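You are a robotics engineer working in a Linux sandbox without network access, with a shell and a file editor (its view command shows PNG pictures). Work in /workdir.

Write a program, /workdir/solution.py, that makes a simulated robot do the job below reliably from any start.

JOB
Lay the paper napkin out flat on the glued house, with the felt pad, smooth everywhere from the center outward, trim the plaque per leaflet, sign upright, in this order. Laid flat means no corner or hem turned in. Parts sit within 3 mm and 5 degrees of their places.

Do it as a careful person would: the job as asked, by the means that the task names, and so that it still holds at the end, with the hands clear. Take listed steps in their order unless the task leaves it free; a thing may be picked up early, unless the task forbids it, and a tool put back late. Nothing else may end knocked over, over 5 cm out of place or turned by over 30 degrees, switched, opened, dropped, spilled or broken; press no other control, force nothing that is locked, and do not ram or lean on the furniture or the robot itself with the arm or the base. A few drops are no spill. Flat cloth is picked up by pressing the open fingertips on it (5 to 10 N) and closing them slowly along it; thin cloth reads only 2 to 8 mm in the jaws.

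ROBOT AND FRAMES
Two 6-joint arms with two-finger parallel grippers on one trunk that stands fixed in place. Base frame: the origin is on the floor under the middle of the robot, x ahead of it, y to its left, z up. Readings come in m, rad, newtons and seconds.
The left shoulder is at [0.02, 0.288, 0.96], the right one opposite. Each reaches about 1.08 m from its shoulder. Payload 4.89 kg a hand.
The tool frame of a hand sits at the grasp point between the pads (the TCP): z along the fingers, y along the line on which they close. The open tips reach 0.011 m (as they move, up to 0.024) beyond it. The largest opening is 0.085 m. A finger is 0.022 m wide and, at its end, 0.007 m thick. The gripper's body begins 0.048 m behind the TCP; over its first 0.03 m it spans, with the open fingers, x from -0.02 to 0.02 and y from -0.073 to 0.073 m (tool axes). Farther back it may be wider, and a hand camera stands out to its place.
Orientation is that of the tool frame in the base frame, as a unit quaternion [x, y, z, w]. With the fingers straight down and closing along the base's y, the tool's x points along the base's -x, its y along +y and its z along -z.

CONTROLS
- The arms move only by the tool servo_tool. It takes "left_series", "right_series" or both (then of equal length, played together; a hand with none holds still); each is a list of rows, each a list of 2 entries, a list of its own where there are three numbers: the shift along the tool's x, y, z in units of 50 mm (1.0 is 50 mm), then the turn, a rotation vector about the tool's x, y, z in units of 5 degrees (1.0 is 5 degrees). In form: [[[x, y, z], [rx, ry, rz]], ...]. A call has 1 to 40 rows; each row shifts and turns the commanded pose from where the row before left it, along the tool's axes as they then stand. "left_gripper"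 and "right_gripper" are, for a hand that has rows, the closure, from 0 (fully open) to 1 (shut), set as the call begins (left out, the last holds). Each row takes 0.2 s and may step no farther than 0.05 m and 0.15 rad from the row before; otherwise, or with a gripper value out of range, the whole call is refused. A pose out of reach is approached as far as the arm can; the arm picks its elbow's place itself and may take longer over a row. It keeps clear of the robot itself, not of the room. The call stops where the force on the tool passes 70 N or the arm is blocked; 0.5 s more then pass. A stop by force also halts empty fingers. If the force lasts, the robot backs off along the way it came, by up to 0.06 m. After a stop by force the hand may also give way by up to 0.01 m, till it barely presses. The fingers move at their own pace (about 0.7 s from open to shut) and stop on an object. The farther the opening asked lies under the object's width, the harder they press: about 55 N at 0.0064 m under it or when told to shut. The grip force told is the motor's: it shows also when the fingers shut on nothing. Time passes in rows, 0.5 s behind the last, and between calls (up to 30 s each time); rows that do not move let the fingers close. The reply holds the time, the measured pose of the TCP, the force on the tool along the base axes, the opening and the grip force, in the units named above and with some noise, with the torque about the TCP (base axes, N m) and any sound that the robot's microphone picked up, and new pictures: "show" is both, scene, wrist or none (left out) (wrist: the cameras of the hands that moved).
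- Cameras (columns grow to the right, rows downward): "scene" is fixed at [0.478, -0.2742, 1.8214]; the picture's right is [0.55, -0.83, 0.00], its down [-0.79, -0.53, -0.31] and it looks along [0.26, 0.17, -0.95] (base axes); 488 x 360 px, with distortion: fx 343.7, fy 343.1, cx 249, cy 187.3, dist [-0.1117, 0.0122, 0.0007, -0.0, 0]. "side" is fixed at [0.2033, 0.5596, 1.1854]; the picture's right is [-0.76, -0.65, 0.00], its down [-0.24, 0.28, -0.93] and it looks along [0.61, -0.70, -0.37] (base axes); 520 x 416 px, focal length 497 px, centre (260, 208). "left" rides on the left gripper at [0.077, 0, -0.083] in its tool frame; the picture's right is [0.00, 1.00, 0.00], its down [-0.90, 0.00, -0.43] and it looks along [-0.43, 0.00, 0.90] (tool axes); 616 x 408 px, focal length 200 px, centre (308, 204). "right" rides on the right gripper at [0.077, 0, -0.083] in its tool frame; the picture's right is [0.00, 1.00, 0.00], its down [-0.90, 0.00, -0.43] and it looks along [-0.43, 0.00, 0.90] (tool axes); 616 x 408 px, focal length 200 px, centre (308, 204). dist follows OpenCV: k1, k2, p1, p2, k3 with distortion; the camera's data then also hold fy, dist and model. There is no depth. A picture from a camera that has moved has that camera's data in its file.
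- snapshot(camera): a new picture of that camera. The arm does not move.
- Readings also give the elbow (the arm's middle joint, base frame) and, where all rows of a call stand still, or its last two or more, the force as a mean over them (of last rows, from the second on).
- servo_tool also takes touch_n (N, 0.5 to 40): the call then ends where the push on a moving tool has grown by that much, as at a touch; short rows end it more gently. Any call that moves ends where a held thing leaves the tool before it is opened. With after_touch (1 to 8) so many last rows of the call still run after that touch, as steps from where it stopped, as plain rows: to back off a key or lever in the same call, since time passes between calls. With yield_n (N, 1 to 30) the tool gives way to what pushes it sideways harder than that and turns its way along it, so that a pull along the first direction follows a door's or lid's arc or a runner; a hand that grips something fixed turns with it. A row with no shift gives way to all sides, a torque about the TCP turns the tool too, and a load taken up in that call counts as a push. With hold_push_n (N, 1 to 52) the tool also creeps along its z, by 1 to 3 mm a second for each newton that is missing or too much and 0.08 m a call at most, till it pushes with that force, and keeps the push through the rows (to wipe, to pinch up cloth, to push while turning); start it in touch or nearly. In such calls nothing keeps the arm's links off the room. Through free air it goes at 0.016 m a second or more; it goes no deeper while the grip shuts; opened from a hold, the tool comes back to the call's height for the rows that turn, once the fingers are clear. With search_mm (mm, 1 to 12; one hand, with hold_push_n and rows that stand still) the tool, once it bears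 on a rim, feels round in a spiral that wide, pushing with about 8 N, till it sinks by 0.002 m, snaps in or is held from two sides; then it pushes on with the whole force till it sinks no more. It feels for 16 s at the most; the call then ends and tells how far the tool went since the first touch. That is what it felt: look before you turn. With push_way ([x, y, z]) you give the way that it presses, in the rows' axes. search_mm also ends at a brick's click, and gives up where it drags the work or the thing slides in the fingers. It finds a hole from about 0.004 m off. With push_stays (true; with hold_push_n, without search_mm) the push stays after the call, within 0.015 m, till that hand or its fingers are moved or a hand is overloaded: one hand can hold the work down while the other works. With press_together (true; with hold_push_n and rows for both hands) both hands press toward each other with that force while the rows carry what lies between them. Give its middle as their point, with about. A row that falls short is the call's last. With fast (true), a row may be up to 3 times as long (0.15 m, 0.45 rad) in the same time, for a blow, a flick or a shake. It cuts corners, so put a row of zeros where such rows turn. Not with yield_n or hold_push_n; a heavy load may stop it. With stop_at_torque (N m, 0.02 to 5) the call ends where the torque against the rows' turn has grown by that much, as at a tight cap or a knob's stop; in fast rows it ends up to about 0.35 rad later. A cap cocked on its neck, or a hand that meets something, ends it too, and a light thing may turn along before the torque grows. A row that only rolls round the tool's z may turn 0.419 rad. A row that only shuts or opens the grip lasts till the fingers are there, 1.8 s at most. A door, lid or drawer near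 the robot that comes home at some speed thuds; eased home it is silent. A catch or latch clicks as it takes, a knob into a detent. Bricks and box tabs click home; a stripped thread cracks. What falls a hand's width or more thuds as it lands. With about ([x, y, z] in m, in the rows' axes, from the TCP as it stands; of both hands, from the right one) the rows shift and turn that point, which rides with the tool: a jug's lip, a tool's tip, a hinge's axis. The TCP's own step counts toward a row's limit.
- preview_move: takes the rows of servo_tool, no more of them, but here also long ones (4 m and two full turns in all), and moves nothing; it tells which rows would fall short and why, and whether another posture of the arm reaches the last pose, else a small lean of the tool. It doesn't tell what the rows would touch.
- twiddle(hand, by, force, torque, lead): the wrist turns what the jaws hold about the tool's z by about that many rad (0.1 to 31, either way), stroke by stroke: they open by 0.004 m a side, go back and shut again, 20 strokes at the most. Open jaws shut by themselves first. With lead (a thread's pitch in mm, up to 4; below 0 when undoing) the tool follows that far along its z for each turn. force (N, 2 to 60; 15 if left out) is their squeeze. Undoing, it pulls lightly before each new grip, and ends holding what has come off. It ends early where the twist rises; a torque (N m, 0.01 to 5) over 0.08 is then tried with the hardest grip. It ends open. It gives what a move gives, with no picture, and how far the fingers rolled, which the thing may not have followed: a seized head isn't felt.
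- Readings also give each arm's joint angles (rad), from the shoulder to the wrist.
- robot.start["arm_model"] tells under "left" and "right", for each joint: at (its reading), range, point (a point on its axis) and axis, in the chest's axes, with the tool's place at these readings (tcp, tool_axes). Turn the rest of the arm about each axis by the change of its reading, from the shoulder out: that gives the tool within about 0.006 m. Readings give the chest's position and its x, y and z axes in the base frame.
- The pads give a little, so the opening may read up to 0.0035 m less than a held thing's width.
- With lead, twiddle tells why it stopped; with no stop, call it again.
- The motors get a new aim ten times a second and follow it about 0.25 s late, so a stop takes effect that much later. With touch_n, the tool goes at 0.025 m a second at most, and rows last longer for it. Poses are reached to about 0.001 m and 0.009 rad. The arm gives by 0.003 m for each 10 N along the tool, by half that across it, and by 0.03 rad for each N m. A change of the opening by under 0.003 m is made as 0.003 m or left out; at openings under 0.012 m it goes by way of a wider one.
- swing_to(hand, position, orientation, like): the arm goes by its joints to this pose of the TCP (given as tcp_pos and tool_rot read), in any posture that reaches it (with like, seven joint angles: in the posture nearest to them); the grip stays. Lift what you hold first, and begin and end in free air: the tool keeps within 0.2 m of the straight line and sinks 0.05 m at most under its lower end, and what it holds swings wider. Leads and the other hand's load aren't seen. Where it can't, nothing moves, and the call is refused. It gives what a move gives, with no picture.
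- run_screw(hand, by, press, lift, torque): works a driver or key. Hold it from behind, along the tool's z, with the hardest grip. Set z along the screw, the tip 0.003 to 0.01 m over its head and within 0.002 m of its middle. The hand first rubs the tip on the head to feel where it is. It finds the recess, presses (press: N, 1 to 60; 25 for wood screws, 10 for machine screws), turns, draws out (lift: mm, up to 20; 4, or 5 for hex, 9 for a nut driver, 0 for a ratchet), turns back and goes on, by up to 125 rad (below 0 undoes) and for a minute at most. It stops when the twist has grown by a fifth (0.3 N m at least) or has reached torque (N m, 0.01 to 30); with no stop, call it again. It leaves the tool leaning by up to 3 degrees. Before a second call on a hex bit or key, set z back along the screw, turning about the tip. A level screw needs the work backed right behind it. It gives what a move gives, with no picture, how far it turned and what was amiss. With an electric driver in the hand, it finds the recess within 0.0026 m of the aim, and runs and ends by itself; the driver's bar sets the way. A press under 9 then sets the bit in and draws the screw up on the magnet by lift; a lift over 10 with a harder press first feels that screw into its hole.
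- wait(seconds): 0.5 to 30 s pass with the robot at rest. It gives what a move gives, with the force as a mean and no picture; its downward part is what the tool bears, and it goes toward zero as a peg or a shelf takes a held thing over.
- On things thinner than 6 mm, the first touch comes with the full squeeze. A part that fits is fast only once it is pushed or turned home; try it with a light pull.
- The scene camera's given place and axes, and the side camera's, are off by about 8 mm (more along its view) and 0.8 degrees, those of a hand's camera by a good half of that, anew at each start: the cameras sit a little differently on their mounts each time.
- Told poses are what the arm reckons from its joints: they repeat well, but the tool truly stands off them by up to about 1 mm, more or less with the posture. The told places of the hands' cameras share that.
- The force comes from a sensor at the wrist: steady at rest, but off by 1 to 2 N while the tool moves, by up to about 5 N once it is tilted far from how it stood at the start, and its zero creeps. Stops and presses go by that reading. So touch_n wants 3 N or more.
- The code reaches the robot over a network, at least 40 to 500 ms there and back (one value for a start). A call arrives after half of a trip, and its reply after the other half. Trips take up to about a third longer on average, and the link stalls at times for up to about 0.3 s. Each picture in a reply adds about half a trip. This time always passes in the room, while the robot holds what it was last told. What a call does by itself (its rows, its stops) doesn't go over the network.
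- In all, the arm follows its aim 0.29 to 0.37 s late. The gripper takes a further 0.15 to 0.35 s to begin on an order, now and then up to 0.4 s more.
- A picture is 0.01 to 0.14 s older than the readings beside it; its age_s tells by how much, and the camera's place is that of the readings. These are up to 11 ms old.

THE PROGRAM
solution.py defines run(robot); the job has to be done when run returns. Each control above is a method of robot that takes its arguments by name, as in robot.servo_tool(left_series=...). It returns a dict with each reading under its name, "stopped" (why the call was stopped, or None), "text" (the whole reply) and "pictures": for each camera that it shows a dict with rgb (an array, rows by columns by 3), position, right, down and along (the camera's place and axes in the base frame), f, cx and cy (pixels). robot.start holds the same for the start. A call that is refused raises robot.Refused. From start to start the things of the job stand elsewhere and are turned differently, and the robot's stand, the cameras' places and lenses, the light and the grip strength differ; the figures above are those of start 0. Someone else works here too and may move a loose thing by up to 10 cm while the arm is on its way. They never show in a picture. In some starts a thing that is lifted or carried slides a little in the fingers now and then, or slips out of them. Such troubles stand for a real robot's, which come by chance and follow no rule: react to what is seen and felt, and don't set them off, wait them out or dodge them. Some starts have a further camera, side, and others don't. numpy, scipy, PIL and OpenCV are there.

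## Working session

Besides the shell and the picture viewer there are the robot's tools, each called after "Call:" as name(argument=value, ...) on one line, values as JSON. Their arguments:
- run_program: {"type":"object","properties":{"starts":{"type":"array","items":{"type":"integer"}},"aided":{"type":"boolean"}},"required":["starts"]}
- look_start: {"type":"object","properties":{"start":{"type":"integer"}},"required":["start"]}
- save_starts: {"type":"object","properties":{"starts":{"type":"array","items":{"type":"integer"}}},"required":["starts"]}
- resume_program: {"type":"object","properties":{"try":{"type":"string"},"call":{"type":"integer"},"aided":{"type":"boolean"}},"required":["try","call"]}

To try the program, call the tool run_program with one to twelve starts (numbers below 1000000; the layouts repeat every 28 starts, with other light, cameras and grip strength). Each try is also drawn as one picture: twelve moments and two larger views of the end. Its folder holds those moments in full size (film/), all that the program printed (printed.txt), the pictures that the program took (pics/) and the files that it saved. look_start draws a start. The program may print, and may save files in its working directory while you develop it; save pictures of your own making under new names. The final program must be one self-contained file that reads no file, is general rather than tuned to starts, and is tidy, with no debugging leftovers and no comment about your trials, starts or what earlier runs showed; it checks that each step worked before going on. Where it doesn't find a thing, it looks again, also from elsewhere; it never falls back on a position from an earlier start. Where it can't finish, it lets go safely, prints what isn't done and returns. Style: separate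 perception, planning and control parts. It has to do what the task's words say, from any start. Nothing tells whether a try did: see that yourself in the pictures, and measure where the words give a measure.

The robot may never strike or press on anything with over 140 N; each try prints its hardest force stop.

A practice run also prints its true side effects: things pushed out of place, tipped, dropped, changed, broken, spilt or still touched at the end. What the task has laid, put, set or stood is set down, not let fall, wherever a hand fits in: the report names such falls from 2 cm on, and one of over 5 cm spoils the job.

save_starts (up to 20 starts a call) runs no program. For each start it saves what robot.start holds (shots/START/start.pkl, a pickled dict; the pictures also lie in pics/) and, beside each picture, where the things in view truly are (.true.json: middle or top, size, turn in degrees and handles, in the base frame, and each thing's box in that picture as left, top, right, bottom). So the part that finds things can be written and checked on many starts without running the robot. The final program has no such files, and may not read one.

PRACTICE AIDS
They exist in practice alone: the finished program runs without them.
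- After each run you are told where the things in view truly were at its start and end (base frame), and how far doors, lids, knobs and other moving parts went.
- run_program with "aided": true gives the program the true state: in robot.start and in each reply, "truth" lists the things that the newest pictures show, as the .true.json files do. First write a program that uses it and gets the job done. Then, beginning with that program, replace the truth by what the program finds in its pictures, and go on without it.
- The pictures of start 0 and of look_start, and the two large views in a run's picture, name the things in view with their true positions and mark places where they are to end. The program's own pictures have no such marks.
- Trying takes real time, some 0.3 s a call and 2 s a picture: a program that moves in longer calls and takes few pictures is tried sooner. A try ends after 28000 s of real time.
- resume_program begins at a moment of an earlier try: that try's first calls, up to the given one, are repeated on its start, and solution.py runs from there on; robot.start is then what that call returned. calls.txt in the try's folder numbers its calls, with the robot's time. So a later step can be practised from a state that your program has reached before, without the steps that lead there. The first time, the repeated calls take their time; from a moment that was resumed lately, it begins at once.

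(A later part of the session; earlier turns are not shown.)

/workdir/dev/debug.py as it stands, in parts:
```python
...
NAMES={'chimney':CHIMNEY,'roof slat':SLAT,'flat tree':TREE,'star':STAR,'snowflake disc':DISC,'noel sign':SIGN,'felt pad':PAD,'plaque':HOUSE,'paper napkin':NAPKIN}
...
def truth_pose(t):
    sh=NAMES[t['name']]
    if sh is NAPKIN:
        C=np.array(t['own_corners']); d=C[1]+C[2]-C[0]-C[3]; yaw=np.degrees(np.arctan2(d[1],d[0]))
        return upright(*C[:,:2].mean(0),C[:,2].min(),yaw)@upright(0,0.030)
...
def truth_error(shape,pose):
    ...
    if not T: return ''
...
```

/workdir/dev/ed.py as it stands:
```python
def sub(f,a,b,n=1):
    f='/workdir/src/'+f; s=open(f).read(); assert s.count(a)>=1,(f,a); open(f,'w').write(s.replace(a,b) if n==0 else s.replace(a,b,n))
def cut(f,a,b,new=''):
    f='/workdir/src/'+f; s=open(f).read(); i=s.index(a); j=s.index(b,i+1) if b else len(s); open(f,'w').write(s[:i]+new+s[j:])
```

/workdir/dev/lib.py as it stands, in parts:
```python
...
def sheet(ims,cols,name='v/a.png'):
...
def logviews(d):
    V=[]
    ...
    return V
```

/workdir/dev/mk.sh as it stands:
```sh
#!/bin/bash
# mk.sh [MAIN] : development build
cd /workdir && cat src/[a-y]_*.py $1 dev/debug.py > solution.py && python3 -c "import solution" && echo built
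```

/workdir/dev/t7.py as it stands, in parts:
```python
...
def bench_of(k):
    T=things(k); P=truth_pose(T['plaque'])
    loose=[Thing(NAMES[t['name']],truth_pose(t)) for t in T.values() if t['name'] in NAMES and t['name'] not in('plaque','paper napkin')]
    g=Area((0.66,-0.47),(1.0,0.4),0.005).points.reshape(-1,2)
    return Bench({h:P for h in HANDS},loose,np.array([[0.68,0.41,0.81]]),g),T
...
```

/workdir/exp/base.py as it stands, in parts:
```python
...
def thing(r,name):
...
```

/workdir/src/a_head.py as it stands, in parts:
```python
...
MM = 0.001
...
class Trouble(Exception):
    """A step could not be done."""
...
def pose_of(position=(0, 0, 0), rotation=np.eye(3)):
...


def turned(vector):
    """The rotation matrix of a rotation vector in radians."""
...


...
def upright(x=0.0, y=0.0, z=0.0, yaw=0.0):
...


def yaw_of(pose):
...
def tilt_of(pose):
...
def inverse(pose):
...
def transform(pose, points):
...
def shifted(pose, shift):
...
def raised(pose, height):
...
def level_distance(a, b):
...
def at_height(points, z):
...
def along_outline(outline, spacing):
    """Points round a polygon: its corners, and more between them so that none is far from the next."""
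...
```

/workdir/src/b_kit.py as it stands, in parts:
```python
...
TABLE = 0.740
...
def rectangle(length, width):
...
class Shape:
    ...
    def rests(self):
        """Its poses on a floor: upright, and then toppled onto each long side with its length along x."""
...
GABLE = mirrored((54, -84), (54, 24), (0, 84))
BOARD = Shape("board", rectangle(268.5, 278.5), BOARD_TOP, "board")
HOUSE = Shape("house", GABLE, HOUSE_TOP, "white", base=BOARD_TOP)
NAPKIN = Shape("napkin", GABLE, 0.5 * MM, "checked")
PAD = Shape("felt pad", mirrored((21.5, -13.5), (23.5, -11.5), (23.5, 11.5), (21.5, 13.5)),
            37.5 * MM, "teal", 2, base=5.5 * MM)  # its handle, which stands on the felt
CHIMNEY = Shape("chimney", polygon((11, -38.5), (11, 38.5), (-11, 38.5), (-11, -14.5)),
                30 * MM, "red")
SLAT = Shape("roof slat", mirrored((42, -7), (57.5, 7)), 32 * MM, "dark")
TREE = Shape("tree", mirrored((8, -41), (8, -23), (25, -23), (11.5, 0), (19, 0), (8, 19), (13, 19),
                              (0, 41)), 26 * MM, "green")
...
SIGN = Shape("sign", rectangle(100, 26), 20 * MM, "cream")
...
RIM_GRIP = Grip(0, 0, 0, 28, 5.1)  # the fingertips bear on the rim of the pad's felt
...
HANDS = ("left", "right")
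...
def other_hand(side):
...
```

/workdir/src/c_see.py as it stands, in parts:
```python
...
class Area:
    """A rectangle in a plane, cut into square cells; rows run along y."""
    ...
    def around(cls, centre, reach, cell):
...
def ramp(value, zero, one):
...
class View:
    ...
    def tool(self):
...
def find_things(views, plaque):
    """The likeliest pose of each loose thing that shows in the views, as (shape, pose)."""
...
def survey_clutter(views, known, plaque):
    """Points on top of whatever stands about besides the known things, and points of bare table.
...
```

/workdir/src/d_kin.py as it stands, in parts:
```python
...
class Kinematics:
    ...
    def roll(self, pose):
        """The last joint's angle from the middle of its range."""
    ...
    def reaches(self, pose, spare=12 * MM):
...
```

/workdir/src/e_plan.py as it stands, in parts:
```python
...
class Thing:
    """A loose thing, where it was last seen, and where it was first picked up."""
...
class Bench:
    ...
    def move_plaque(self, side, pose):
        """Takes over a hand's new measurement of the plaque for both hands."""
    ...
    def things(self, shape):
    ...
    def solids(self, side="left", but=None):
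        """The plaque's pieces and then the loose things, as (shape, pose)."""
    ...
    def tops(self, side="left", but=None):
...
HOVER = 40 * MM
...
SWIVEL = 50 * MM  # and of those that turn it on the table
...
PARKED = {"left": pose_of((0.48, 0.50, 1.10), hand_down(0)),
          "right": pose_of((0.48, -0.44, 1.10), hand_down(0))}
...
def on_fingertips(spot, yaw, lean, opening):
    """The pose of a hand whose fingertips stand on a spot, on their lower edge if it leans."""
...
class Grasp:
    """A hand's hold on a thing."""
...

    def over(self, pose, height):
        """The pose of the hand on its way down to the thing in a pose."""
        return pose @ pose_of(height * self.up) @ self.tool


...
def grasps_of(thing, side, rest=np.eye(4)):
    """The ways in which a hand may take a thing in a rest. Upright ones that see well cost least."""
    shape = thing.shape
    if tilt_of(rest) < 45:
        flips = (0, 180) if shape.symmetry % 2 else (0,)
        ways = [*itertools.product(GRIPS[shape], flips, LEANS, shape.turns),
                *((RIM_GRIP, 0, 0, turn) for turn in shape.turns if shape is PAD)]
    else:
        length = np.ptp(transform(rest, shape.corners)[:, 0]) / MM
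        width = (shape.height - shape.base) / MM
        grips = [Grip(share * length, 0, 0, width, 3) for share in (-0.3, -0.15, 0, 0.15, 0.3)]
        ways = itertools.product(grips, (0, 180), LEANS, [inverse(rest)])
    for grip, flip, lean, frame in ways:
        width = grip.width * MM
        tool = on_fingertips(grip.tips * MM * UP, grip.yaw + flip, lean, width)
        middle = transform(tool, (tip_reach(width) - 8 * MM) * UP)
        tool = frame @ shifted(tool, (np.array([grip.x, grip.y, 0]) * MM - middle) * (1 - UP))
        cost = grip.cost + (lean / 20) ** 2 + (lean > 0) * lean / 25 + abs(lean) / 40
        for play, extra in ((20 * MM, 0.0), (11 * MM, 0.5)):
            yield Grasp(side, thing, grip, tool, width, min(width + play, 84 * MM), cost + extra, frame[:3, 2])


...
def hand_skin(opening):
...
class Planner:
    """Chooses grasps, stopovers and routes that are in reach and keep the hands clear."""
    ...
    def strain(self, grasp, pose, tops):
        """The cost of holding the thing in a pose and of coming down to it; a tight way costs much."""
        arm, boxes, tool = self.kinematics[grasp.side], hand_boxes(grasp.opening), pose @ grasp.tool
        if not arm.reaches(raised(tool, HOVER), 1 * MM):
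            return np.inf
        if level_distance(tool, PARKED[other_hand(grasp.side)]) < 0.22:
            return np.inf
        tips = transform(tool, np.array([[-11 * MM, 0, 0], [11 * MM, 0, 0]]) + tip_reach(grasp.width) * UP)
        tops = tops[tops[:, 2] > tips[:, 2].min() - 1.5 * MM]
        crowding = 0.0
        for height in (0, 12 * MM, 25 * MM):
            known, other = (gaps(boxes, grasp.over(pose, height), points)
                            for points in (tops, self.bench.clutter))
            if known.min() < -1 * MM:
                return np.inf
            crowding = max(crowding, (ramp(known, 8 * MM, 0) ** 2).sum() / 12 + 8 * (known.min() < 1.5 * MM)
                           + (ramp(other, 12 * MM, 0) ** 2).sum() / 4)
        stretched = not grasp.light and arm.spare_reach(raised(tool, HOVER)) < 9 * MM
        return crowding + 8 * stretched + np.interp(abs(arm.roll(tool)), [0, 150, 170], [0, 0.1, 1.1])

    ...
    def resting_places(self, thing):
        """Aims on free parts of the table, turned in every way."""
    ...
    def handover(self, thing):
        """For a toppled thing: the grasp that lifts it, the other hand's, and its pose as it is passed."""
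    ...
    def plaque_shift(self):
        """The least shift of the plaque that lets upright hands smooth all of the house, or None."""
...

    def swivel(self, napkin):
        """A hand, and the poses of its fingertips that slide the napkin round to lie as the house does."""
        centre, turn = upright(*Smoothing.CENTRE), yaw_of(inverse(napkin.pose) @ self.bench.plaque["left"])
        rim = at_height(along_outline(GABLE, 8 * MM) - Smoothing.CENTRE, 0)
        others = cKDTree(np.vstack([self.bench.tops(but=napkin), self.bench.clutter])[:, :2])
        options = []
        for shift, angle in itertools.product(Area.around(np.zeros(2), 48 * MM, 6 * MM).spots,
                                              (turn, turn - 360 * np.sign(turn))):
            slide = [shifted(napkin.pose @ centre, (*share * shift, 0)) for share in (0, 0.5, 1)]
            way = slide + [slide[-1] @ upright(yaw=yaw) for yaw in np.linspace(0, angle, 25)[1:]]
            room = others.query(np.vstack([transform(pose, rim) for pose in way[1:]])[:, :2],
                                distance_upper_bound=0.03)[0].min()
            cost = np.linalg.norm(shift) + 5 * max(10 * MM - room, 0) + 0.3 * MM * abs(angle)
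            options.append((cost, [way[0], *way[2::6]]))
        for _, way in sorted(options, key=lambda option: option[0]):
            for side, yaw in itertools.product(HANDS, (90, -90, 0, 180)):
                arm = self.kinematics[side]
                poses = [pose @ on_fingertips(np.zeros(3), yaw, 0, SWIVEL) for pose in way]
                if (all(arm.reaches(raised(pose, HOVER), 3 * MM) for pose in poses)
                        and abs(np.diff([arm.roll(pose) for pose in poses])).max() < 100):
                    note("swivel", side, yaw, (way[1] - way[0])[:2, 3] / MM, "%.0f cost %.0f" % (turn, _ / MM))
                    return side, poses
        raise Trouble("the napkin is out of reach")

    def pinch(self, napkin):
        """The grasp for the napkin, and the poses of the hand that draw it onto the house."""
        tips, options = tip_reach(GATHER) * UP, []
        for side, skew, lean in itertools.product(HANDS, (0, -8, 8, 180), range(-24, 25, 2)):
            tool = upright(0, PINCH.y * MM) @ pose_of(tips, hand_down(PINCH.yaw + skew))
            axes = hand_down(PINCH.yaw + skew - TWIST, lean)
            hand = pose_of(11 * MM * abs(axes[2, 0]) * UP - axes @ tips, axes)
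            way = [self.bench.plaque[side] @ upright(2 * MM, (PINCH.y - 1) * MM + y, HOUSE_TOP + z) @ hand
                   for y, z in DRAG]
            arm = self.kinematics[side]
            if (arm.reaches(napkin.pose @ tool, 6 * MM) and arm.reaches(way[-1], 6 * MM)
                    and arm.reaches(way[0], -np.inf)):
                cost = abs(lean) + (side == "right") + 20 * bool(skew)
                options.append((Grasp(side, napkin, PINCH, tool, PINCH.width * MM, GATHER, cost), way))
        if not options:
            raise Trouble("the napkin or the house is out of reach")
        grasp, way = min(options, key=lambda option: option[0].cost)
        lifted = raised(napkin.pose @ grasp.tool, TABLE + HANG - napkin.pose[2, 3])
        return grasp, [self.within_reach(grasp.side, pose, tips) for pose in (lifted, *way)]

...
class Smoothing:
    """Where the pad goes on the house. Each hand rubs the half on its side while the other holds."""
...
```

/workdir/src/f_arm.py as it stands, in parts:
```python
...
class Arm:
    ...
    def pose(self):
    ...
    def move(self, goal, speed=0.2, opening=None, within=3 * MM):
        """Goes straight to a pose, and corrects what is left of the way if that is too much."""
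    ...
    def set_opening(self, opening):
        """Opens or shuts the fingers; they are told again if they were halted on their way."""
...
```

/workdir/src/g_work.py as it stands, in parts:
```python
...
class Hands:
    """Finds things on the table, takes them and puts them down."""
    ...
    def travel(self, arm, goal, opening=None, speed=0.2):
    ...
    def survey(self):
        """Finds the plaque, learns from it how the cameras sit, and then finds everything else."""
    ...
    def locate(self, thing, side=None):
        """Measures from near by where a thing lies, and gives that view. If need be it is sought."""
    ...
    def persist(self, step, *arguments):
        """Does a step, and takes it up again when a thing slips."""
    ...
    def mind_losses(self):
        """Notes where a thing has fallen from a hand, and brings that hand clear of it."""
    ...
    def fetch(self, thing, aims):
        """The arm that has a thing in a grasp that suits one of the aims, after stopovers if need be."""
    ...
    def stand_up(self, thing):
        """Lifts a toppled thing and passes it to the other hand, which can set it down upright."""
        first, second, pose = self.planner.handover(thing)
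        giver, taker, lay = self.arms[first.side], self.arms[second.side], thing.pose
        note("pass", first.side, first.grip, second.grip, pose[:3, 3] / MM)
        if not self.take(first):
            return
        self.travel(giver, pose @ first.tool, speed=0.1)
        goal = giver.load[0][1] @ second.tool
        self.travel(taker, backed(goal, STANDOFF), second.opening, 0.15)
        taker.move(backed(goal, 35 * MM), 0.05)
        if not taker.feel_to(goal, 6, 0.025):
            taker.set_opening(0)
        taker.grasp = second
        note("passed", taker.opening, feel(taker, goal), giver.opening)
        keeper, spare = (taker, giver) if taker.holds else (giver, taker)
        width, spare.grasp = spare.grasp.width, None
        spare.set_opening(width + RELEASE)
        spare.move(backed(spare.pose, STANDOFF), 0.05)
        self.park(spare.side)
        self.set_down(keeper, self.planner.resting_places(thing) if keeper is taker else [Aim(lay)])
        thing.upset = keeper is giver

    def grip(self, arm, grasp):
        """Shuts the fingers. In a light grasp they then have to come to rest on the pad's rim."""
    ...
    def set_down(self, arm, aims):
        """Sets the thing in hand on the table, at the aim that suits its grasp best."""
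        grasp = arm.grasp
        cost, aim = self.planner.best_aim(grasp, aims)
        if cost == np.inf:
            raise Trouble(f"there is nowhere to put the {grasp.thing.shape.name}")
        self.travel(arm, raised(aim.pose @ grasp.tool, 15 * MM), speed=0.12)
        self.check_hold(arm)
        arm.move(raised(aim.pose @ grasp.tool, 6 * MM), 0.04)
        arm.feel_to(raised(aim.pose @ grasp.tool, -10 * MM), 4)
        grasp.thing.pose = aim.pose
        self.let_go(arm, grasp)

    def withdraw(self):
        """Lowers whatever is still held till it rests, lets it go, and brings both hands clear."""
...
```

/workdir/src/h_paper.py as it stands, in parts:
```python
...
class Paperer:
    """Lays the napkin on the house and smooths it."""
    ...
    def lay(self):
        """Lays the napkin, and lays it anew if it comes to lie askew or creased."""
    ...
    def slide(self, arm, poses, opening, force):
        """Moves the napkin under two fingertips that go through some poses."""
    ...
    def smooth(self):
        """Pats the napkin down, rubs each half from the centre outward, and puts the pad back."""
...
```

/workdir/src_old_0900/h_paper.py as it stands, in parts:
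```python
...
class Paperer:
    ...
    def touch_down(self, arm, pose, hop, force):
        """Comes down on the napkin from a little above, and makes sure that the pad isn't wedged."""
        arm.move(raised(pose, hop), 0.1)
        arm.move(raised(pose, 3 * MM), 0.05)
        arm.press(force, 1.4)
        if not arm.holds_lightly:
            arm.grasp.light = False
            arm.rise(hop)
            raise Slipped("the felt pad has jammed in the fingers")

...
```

```bash
cd /workdir; dev/mk.sh; wc -l src/*.py; sed -n 45,70p src/f_arm.py; grep -n "def touch_down" -A12 src/h_paper.py
```

```text
built
   146 src/a_head.py
   170 src/b_kit.py
   549 src/c_see.py
    54 src/d_kin.py
   480 src/e_plan.py
   146 src/f_arm.py
   332 src/g_work.py
   241 src/h_paper.py
    80 src/i_trim.py
    17 src/j_run.py
  2215 total
        return self.reading("width")

    @property
    def squeeze(self):
        return self.reading("finger_force")

    @property
    def holds(self):
        """Whether the fingers still press on something as wide as what they took."""
        width = self.grasp.width
        if self.grasp.light:
            return self.squeeze > 0.8 or self.opening > width - 0.25 * MM
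        return max(width - 6 * MM, 0.8 * MM) < self.opening < width + 6 * MM

    @property
    def holds_lightly(self):
        return self.opening < self.grasp.width + 0.8 * MM and self.squeeze < 9

    @property
    def load(self):
        """What is in the hand, as a list of (shape, pose)."""
        return [(self.grasp.thing.shape, self.pose @ inverse(self.grasp.tool))] if self.grasp else []

    def look(self):
        picture = self.link.robot.snapshot(camera=self.side)["pictures"][self.side]
        return View(picture, self.eye, self.opening)
195:    def touch_down(self, arm, pose, hop, force):
196-        """Comes down on the napkin from a little above, and makes sure that the pad isn't wedged."""
197-        arm.move(raised(pose, hop), 0.1)
198-        arm.move(raised(pose, 3 * MM), 0.05)
199-        arm.press(force, 1.4)
200-        if not arm.holds_lightly:
201-            arm.grasp.grip = replace(RIM_GRIP)
202-            arm.rise(hop)
203-            raise Slipped("the felt pad has jammed in the fingers")
204-
205-    def pat(self, arm, spots):
206-        while spots:
207-            self.touch_down(arm, self.hand_at(arm, spots[0]), 20 * MM, PAT)
```

```bash
cd /workdir; cat > /tmp/e3.py <<'E'
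exec(open('/workdir/dev/ed.py').read())
cut('e_plan.py','''
    @property
    def light(self):''','''
    def over(''','''    light: bool = False  # the pad is held loosely and borne on at its rim, so that the felt lies flat
''')
sub('e_plan.py','''            yield Grasp(side, thing, grip, tool, width, min(width + play, 84 * MM), cost + extra, frame[:3, 2])''','''            yield Grasp(side, thing, grip, tool, width, min(width + play, 84 * MM), cost + extra,
                        frame[:3, 2], light=grip is RIM_GRIP)''')
sub('h_paper.py','arm.grasp.grip = replace(RIM_GRIP)','arm.grasp.light = False')
sub('g_work.py','''        thing.upset = keeper is giver
''','')
sub('g_work.py','''        grasp.thing.pose = aim.pose
''','''        grasp.thing.pose, grasp.thing.upset = aim.pose, tilt_of(aim.pose) > 1
''')
sub('e_plan.py','''        if level_distance(tool, PARKED[other_hand(grasp.side)]) < 0.22:
''','''        if (level_distance(tool, PARKED[other_hand(grasp.side)]) < 0.22
                or transform(tool, hand_skin(grasp.opening))[:, 2].min() < TABLE - 3 * MM):
''')
E
python3 /tmp/e3.py; dev/mk.sh; cat > dev/t21.py <<'E'
exec(open('dev/t7.py').read().split("if __name__")[0])
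def note(*a): print('  ',*a)
for k in (2,7,9,10,21):
    B,T=bench_of(k); pl=Planner(B,K); N=Thing(NAPKIN,truth_pose(T['paper napkin'])); B.loose.append(N)
    for _ in range(3):
        s=pl.plaque_shift()
        if s is None: break
        B.move_plaque('left',shifted(B.plaque['left'],s))
    t=time.time(); side,poses=pl.swivel(N); N.pose=poses[-1]@inverse(poses[0])@N.pose
    g,d=pl.pinch(N); print(k,[round(K[side].roll(p)) for p in poses],'pinch',g.side,g.cost,'%.1fs'%(time.time()-t))
rng=np.random.default_rng(0)
for k in range(0,28,4):
    B,T=bench_of(k); pl=Planner(B,K); out=''
    for sh in (SLAT,CHIMNEY,SIGN,PAD):
        th=B.things(sh)[0]; old=th.pose; th.pose=upright(*old[:3,3],rng.uniform(-180,180))@sh.rests[rng.integers(1,3)]; t=time.time()
        try:
            a,b,p=pl.handover(th); lean=lambda g:np.degrees(np.arcsin(np.clip(g.tool[:3,0]@g.up,-1,1)))
            out+='%s %s x%.0f l%.0f/x%.0f l%.0f tilt%.0f'%(sh.name[:4],a.side[0],a.grip.x,lean(a),b.grip.x,lean(b),180-tilt_of(p@a.tool))
        except Trouble as e: out+='NONE '+sh.name
        out+=' %.0fs | '%(time.time()-t); th.pose=old
    print(k,out)
E
timeout 550 python3 dev/t21.py
```

```text
built
   swivel left 90 [ 0. 36.] 92 cost 64
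2 [-5, -2, -25, -48, -71, -94] pinch left 0 0.5s
   swivel left 90 [ 0. -0.] 92 cost 77
7 [-12, -12, -35, -58, -81, -104] pinch left 0 0.5s
   swivel left 90 [ 0. -0.] -94 cost 77
9 [-5, -5, 18, 42, 65, 89] pinch left 0 0.5s
   swivel left 0 [ 0. -0.] 176 cost 102
10 [85, 85, 41, -3, -47, -91] pinch right 1 0.6s
   swivel left 0 [ 0. -0.] 175 cost 101
21 [85, 85, 41, -3, -47, -90] pinch right 1 0.5s
0 roof r x-34 l0/x0 l8 tilt45 0s | chim r x-23 l-8/x0 l24 tilt43 0s | sign r x30 l0/x0 l16 tilt45 0s | felt l x-14 l16/x13 l8 tilt46 1s | 
4 roof r x34 l0/x0 l8 tilt45 1s | chim r x23 l8/x0 l8 tilt46 0s | sign r x-30 l8/x0 l8 tilt46 0s | felt l x-14 l16/x13 l8 tilt46 1s | 
8 roof r x-34 l0/x0 l8 tilt45 0s | chim r x-23 l8/x0 l8 tilt46 1s | sign l x30 l8/x0 l8 tilt46 1s | felt l x14 l16/x13 l8 tilt46 1s | 
12 roof r x34 l0/x0 l8 tilt45 0s | chim r x-23 l0/x0 l16 tilt45 0s | sign l x30 l8/x0 l8 tilt46 1s | felt l x14 l16/x13 l8 tilt46 1s | 
16 roof r x-34 l0/x0 l8 tilt45 1s | chim r x-23 l8/x0 l8 tilt46 0s | sign r x-30 l8/x0 l8 tilt46 1s | felt l x14 l16/x13 l8 tilt46 1s | 
20 roof r x-34 l0/x0 l8 tilt45 0s | chim r x-23 l8/x0 l8 tilt46 1s | sign r x-30 l8/x0 l8 tilt46 1s | felt l x14 l16/x13 l8 tilt46 1s | 
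24 roof r x-34 l0/x0 l8 tilt45 0s | chim r x23 l0/x0 l16 tilt45 0s | sign r x30 l8/x0 l8 tilt46 0s | felt l x14 l16/x13 l8 tilt46 1s | 
```

```bash
cd /workdir; python3 - <<'E'
import cv2,numpy as np
ims=[cv2.resize(cv2.imread('shots/%d/pics/000_scene.png'%k),None,fx=1.2,fy=1.2) for k in (2,7,9,10)]
cv2.imwrite('v/b.png',np.vstack([np.hstack(ims[:2]),np.hstack(ims[2:])]))
exec(open('dev/t7.py').read().split("if __name__")[0])
ims=[]
for k in (2,7,9,10,21):
    B,T=bench_of(k); pl=Planner(B,K); N=Thing(NAPKIN,truth_pose(T['paper napkin'])); B.loose.append(N)
    im=np.full((420,420,3),255,np.uint8); c=(N.pose@upright(0,-.012))[:2,3]
    px=lambda p:np.int32(np.c_[210-(p[:,1]-c[1])*800,210-(p[:,0]-c[0])*800])
    for sh,P in B.solids(): cv2.polylines(im,[px(transform(P,at_height(sh.outline,0)))],True,(0,0,0))
    for t in T.values():
        if t['name'] not in NAMES:
            q=px(np.array([t['centre']]))[0]; cv2.putText(im,t['name'][:10],tuple(map(int,q)),0,.4,(0,0,255)); 
            s=t.get('size'); 
            if s: cv2.polylines(im,[px(transform(upright(*t['centre'][:2],0,t.get('yaw') or 0),at_height(rectangle(s[0]*1e3,s[1]*1e3),0)))],True,(0,0,255))
    cv2.circle(im,(210,210),77,(0,200,0)); cv2.putText(im,'%d %s'%(k,np.round(c,3)),(5,15),0,.5,(255,0,0)); ims.append(im)
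sheet(ims,3)
E
```

```text
Traceback (most recent call last):
  File "<stdin>", line 13, in <module>
KeyError: 'centre'
```

View /workdir/v/a.png

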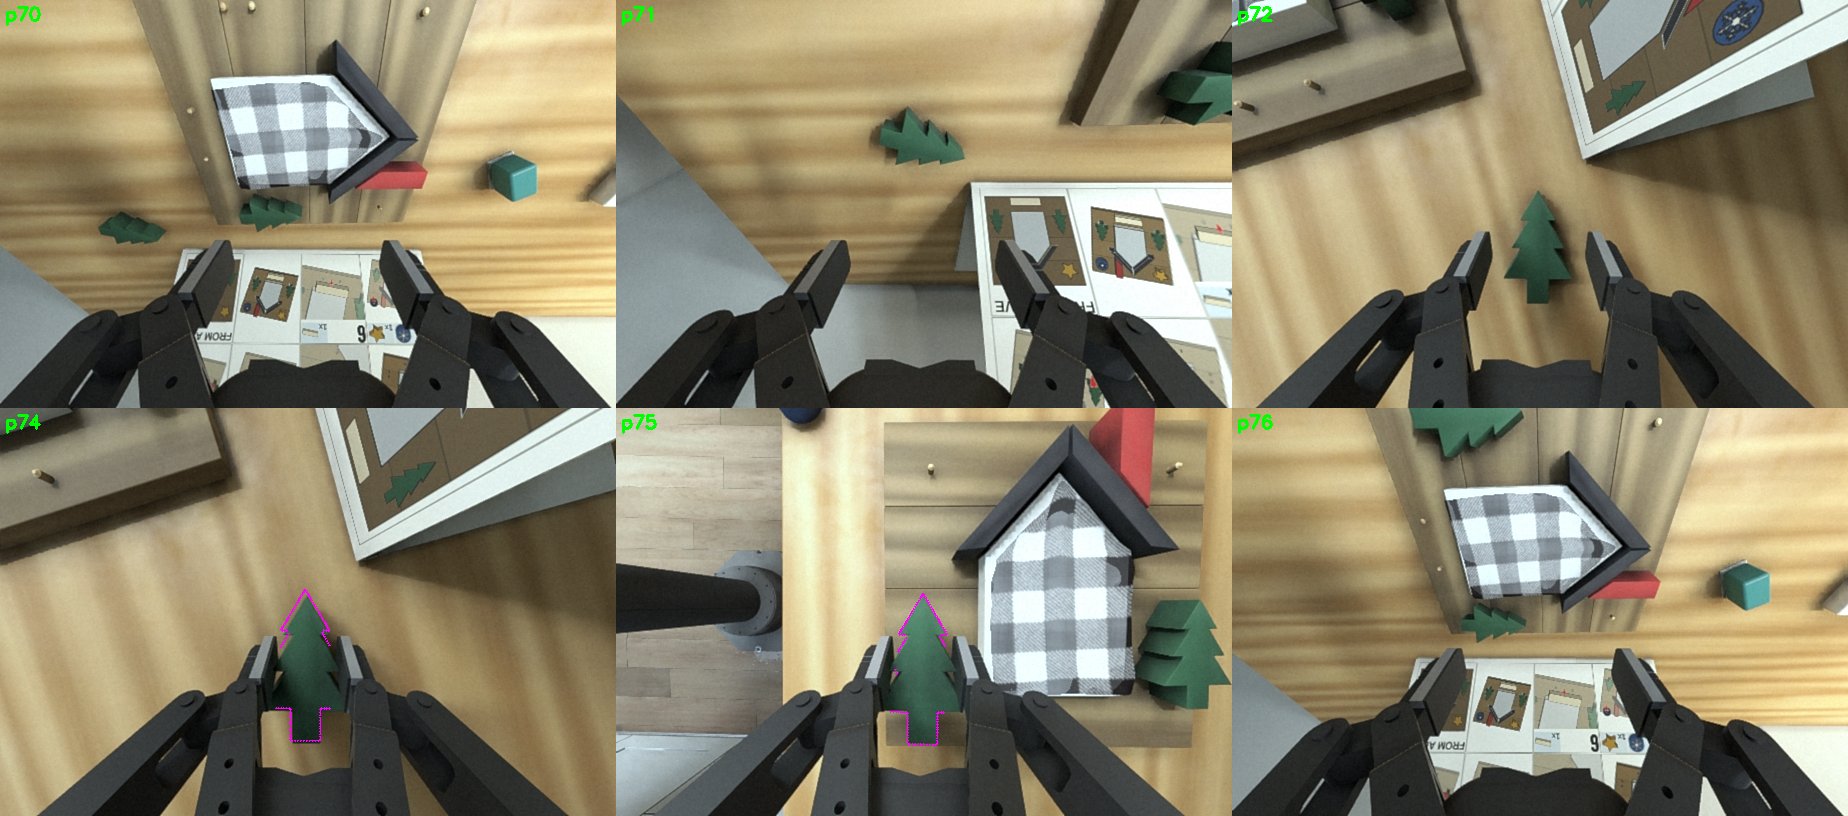

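```bash
cd /workdir; cat > dev/t22.py <<'E'
exec(open('dev/t7.py').read().split("if __name__")[0])
ims=[]
for k in (2,7,9,10,21):
    B,T=bench_of(k); pl=Planner(B,K); N=Thing(NAPKIN,truth_pose(T['paper napkin'])); B.loose.append(N)
    im=np.full((360,360,3),255,np.uint8); c=(N.pose@upright(0,-.012))[:2,3]
    px=lambda p:np.int32(np.c_[180-(p[:,1]-c[1])*700,180-(p[:,0]-c[0])*700])
    for sh,P in B.solids(): cv2.polylines(im,[px(transform(P,at_height(sh.outline,0)))],True,(0,0,0))
    for t in T.values():
        if t['name'] not in NAMES and 'centre' in t:
            q=px(np.array([t['centre']]))[0]; cv2.putText(im,t['name'][:10],tuple(map(int,q)),0,.4,(0,0,255)); s=t.get('size')
            if s: cv2.polylines(im,[px(transform(upright(*t['centre'][:2],0,t.get('yaw') or 0),at_height(rectangle(s[0]*1e3,s[1]*1e3),0)))],True,(0,0,255))
    cv2.circle(im,(180,180),67,(0,200,0)); cv2.putText(im,'%d %s'%(k,np.round(c,3)),(5,15),0,.5,(255,0,0)); ims.append(im)
sheet(ims,3)
E
python3 dev/t22.py
```

```text
(no output)
```

View /workdir/v/a.png

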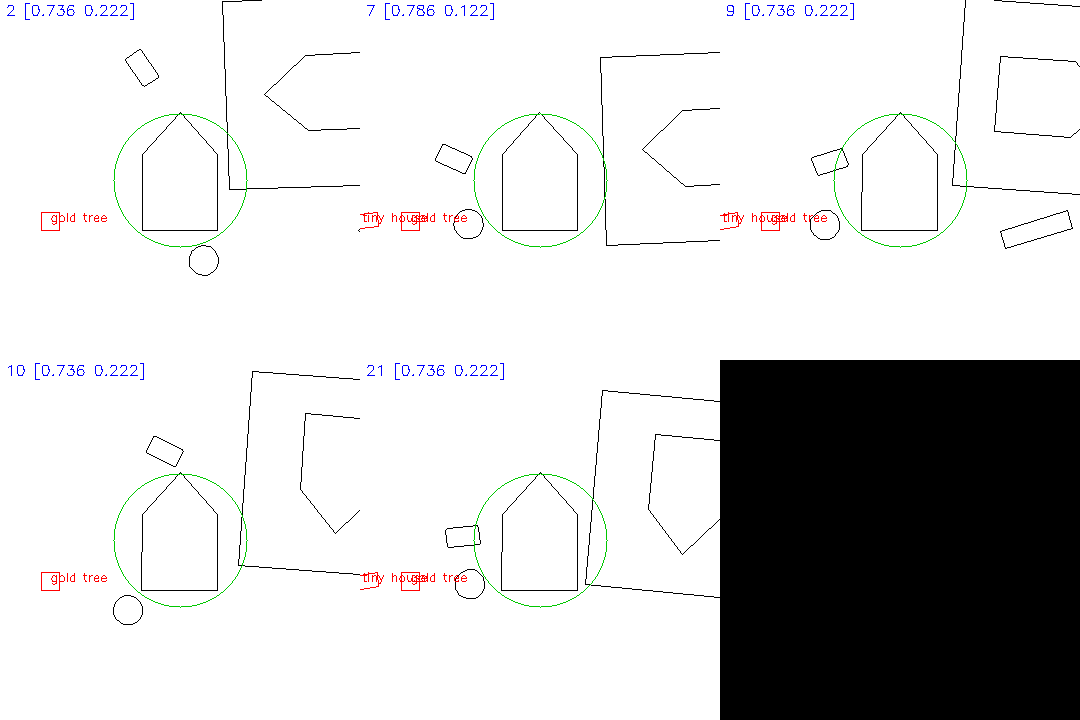

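```bash
cd /workdir; cat > /tmp/e4.py <<'E'
exec(open('/workdir/dev/ed.py').read())
cut('e_plan.py','    def swivel(','    def pinch(','''    def swivel(self, napkin):
        """A hand, and its poses that slide the napkin to where there is room and turn it as the house is."""
        for _, way in sorted(self.turning_ways(napkin), key=lambda option: option[0]):
            for side, yaw in itertools.product(HANDS, (90, -90, 0, 180)):
                arm = self.kinematics[side]
                poses = [pose @ on_fingertips(np.zeros(3), yaw, 0, SWIVEL) for pose in way]
                if (all(arm.reaches(raised(pose, HOVER)) for pose in poses)
                        and abs(np.diff([arm.roll(pose) for pose in poses])).max() < 100):
                    note("swivel", side, yaw, [(pose - way[0])[:2, 3] / MM for pose in way[1:3]], "cost %.0f" % (_ / MM))
                    return side, poses
        raise Trouble("the napkin is out of reach")

    def turning_ways(self, napkin):
        """Ways for the napkin's centre, two slides and a turn each, with their costs."""
        start = napkin.pose @ upright(*Smoothing.CENTRE)
        turn = yaw_of(inverse(start) @ self.bench.plaque["left"])
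        rim = at_height(along_outline(GABLE, 12 * MM) - Smoothing.CENTRE, 0)
        others = cKDTree(np.vstack([self.bench.tops(but=napkin), self.bench.clutter])[:, :2])
        inland = cKDTree(self.bench.inland)

        def brushing(steps):
            points = np.vstack([transform(start @ upright(x, y, 0, yaw), rim) for x, y, yaw in steps])[:, :2]
            room = np.minimum(others.query(points, distance_upper_bound=0.02)[0], 0.06 - inland.query(points)[0])
            return 0.02 * (ramp(room, 11 * MM, 0) ** 2).sum()

        for x, y in Area.around(np.zeros(2), 132 * MM, 12 * MM).spots:
            end = np.array([x, y, 0])
            slides = [(np.linalg.norm([via, end - via], axis=1).sum()
                       + brushing([*np.linspace(0, via, 7)[1:], *np.linspace(via, end, 7)[1:]]), via)
                      for via in (end * (1, 0, 0), end * (0, 1, 0), end / 2)]
            cost, via = min(slides, key=lambda slide: slide[0])
            for angle in (turn, turn - 360 * np.sign(turn)):
                steps = np.linspace(end, (x, y, angle), 25)
                yield (cost + brushing(steps) + 0.4 * MM * abs(angle),
                       [start @ upright(x, y, 0, yaw) for x, y, yaw in ((0, 0, 0), via, *steps[::6])])

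''')
E
python3 /tmp/e4.py; dev/mk.sh; sed -i 's/^for k in range(0,28,4)/for k in ()/' dev/t21.py; sed -i 's/Area((0.66,-0.47),(1.0,0.4),0.005)/Area((0.61,-0.47),(1.1,0.5),0.005)/' dev/t7.py; python3 dev/t21.py; python3 - <<'E'
exec(open('dev/lib.py').read())
for r in ('075_start86','075_start91','075_start93','075_start94','075_start105'):
    V=logviews(r); P=truth_pose([t for t in V[10].truth if t['name']=='plaque'][0]); f=find_things(V[:6],P)
    c,i=survey_clutter(V[:6],[(BOARD,P),(HOUSE,P),*f],P); m=(c[:,1]>0.1)&(c[:,0]<0.95)&(c[:,1]<0.38)
    print(r,'inland',i.min(0).round(3),i.max(0).round(3),'clutter near napkin',m.sum(), c[m].min(0).round(2) if m.any() else '', c[m].max(0).round(2) if m.any() else '')
E
```

```text
built
   swivel left 90 [array([ 0., 18.]), array([ 0., 36.])] cost 73
2 [-5, -4, -2, -25, -48, -71, -94] pinch left 0 2.2s
   swivel left 90 [array([42., 18.]), array([84., 36.])] cost 133
7 [-12, -11, -9, -32, -55, -78, -101] pinch left 0 2.3s
   swivel left 90 [array([131.9986,  -0.6111]), array([132.1097,  23.3886])] cost 203
9 [-5, -4, -3, 21, 44, 68, 91] pinch left 0 2.2s
   swivel left 180 [array([0., 0.]), array([ 0.1111, 23.9997])] cost 141
10 [-95, -95, -93, -47, -1, 45, 91] pinch right 1 2.3s
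   swivel left 0 [array([48.055 , 11.7777]), array([96.1101, 23.5553])] cost 175
21 [85, 86, 87, 43, 0, -44, -88] pinch left 20 2.2s
075_start86 inland [ 0.665 -0.465] [1.2  0.65] clutter near napkin 0  
075_start91 inland [ 0.715 -0.56 ] [1.2  0.65] clutter near napkin 462 [0.72 0.3  0.78] [0.95 0.38 0.81]
075_start93 inland [ 0.665 -0.465] [1.2  0.65] clutter near napkin 0  
075_start94 inland [ 0.665 -0.465] [1.2  0.65] clutter near napkin 0  
075_start105 inland [ 0.665 -0.465] [1.2  0.65] clutter near napkin 0  
```

```bash
cd /workdir; cat > dev/x_2.py <<'E'
def topple(H,shape,rng):
    thing=H.bench.things(shape)[0]; arm=H.fetch(thing,H.planner.resting_places(thing)); g=arm.grasp
    if rng.random()<0.35: spot=transform(H.bench.plaque['left'],[rng.choice([-.1,.1]),rng.uniform(-.1,.1),0]); spot[0]=min(spot[0],.88); z=TABLE+.085
    else: spot=thing.pose[:3,3]+[*rng.uniform(-.025,.025,2),0]; spot[0]=np.clip(spot[0],.68,.9); z=TABLE+.065
    H.travel(arm,pose_of((*spot[:2],z+.03),arm.pose[:3,:3]),speed=.12)
    tilt=(rng.choice([-1,1])*(58 if shape is SIGN else 45)) if len(shape.rests)>1 else 15
    goal=pose_of((*spot[:2],z),arm.pose[:3,:3]@turned([np.radians(tilt),0,0]))
    if not arm.kinematics.reaches(goal): goal=pose_of((*spot[:2],z),arm.pose[:3,:3]@turned([-np.radians(tilt),0,0]))
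    arm.move(goal,.08); arm.grasp=None; arm.set_opening(.06); arm.grasp=g; H.mind_losses(); note('DROPPED',shape.name)
    aims=H.planner.resting_places(thing); H.persist(lambda: H.set_down(H.fetch(thing,aims),aims))
    H.locate(thing); note('RESULT',shape.name,truth_error(shape,thing.pose))
def run(robot):
    H=Hands(robot); H.survey(); rng=np.random.default_rng(int(robot.start['pictures']['left']['rgb'].astype(int).sum()))
    if abs(yaw_of(H.bench.plaque['left'])+90)>30:
        try: p=Paperer(H); p.lay(); p.smooth()
        except Trouble as e: note('TROUBLE',e)
    else:
        for shape in (SLAT,CHIMNEY,PAD,SIGN,TREE):
            try: topple(H,shape,rng)
            except Trouble as e: note('TROUBLE',e); H.withdraw()
    H.withdraw()
E
dev/mk.sh dev/x_2.py
```

```text
built
```

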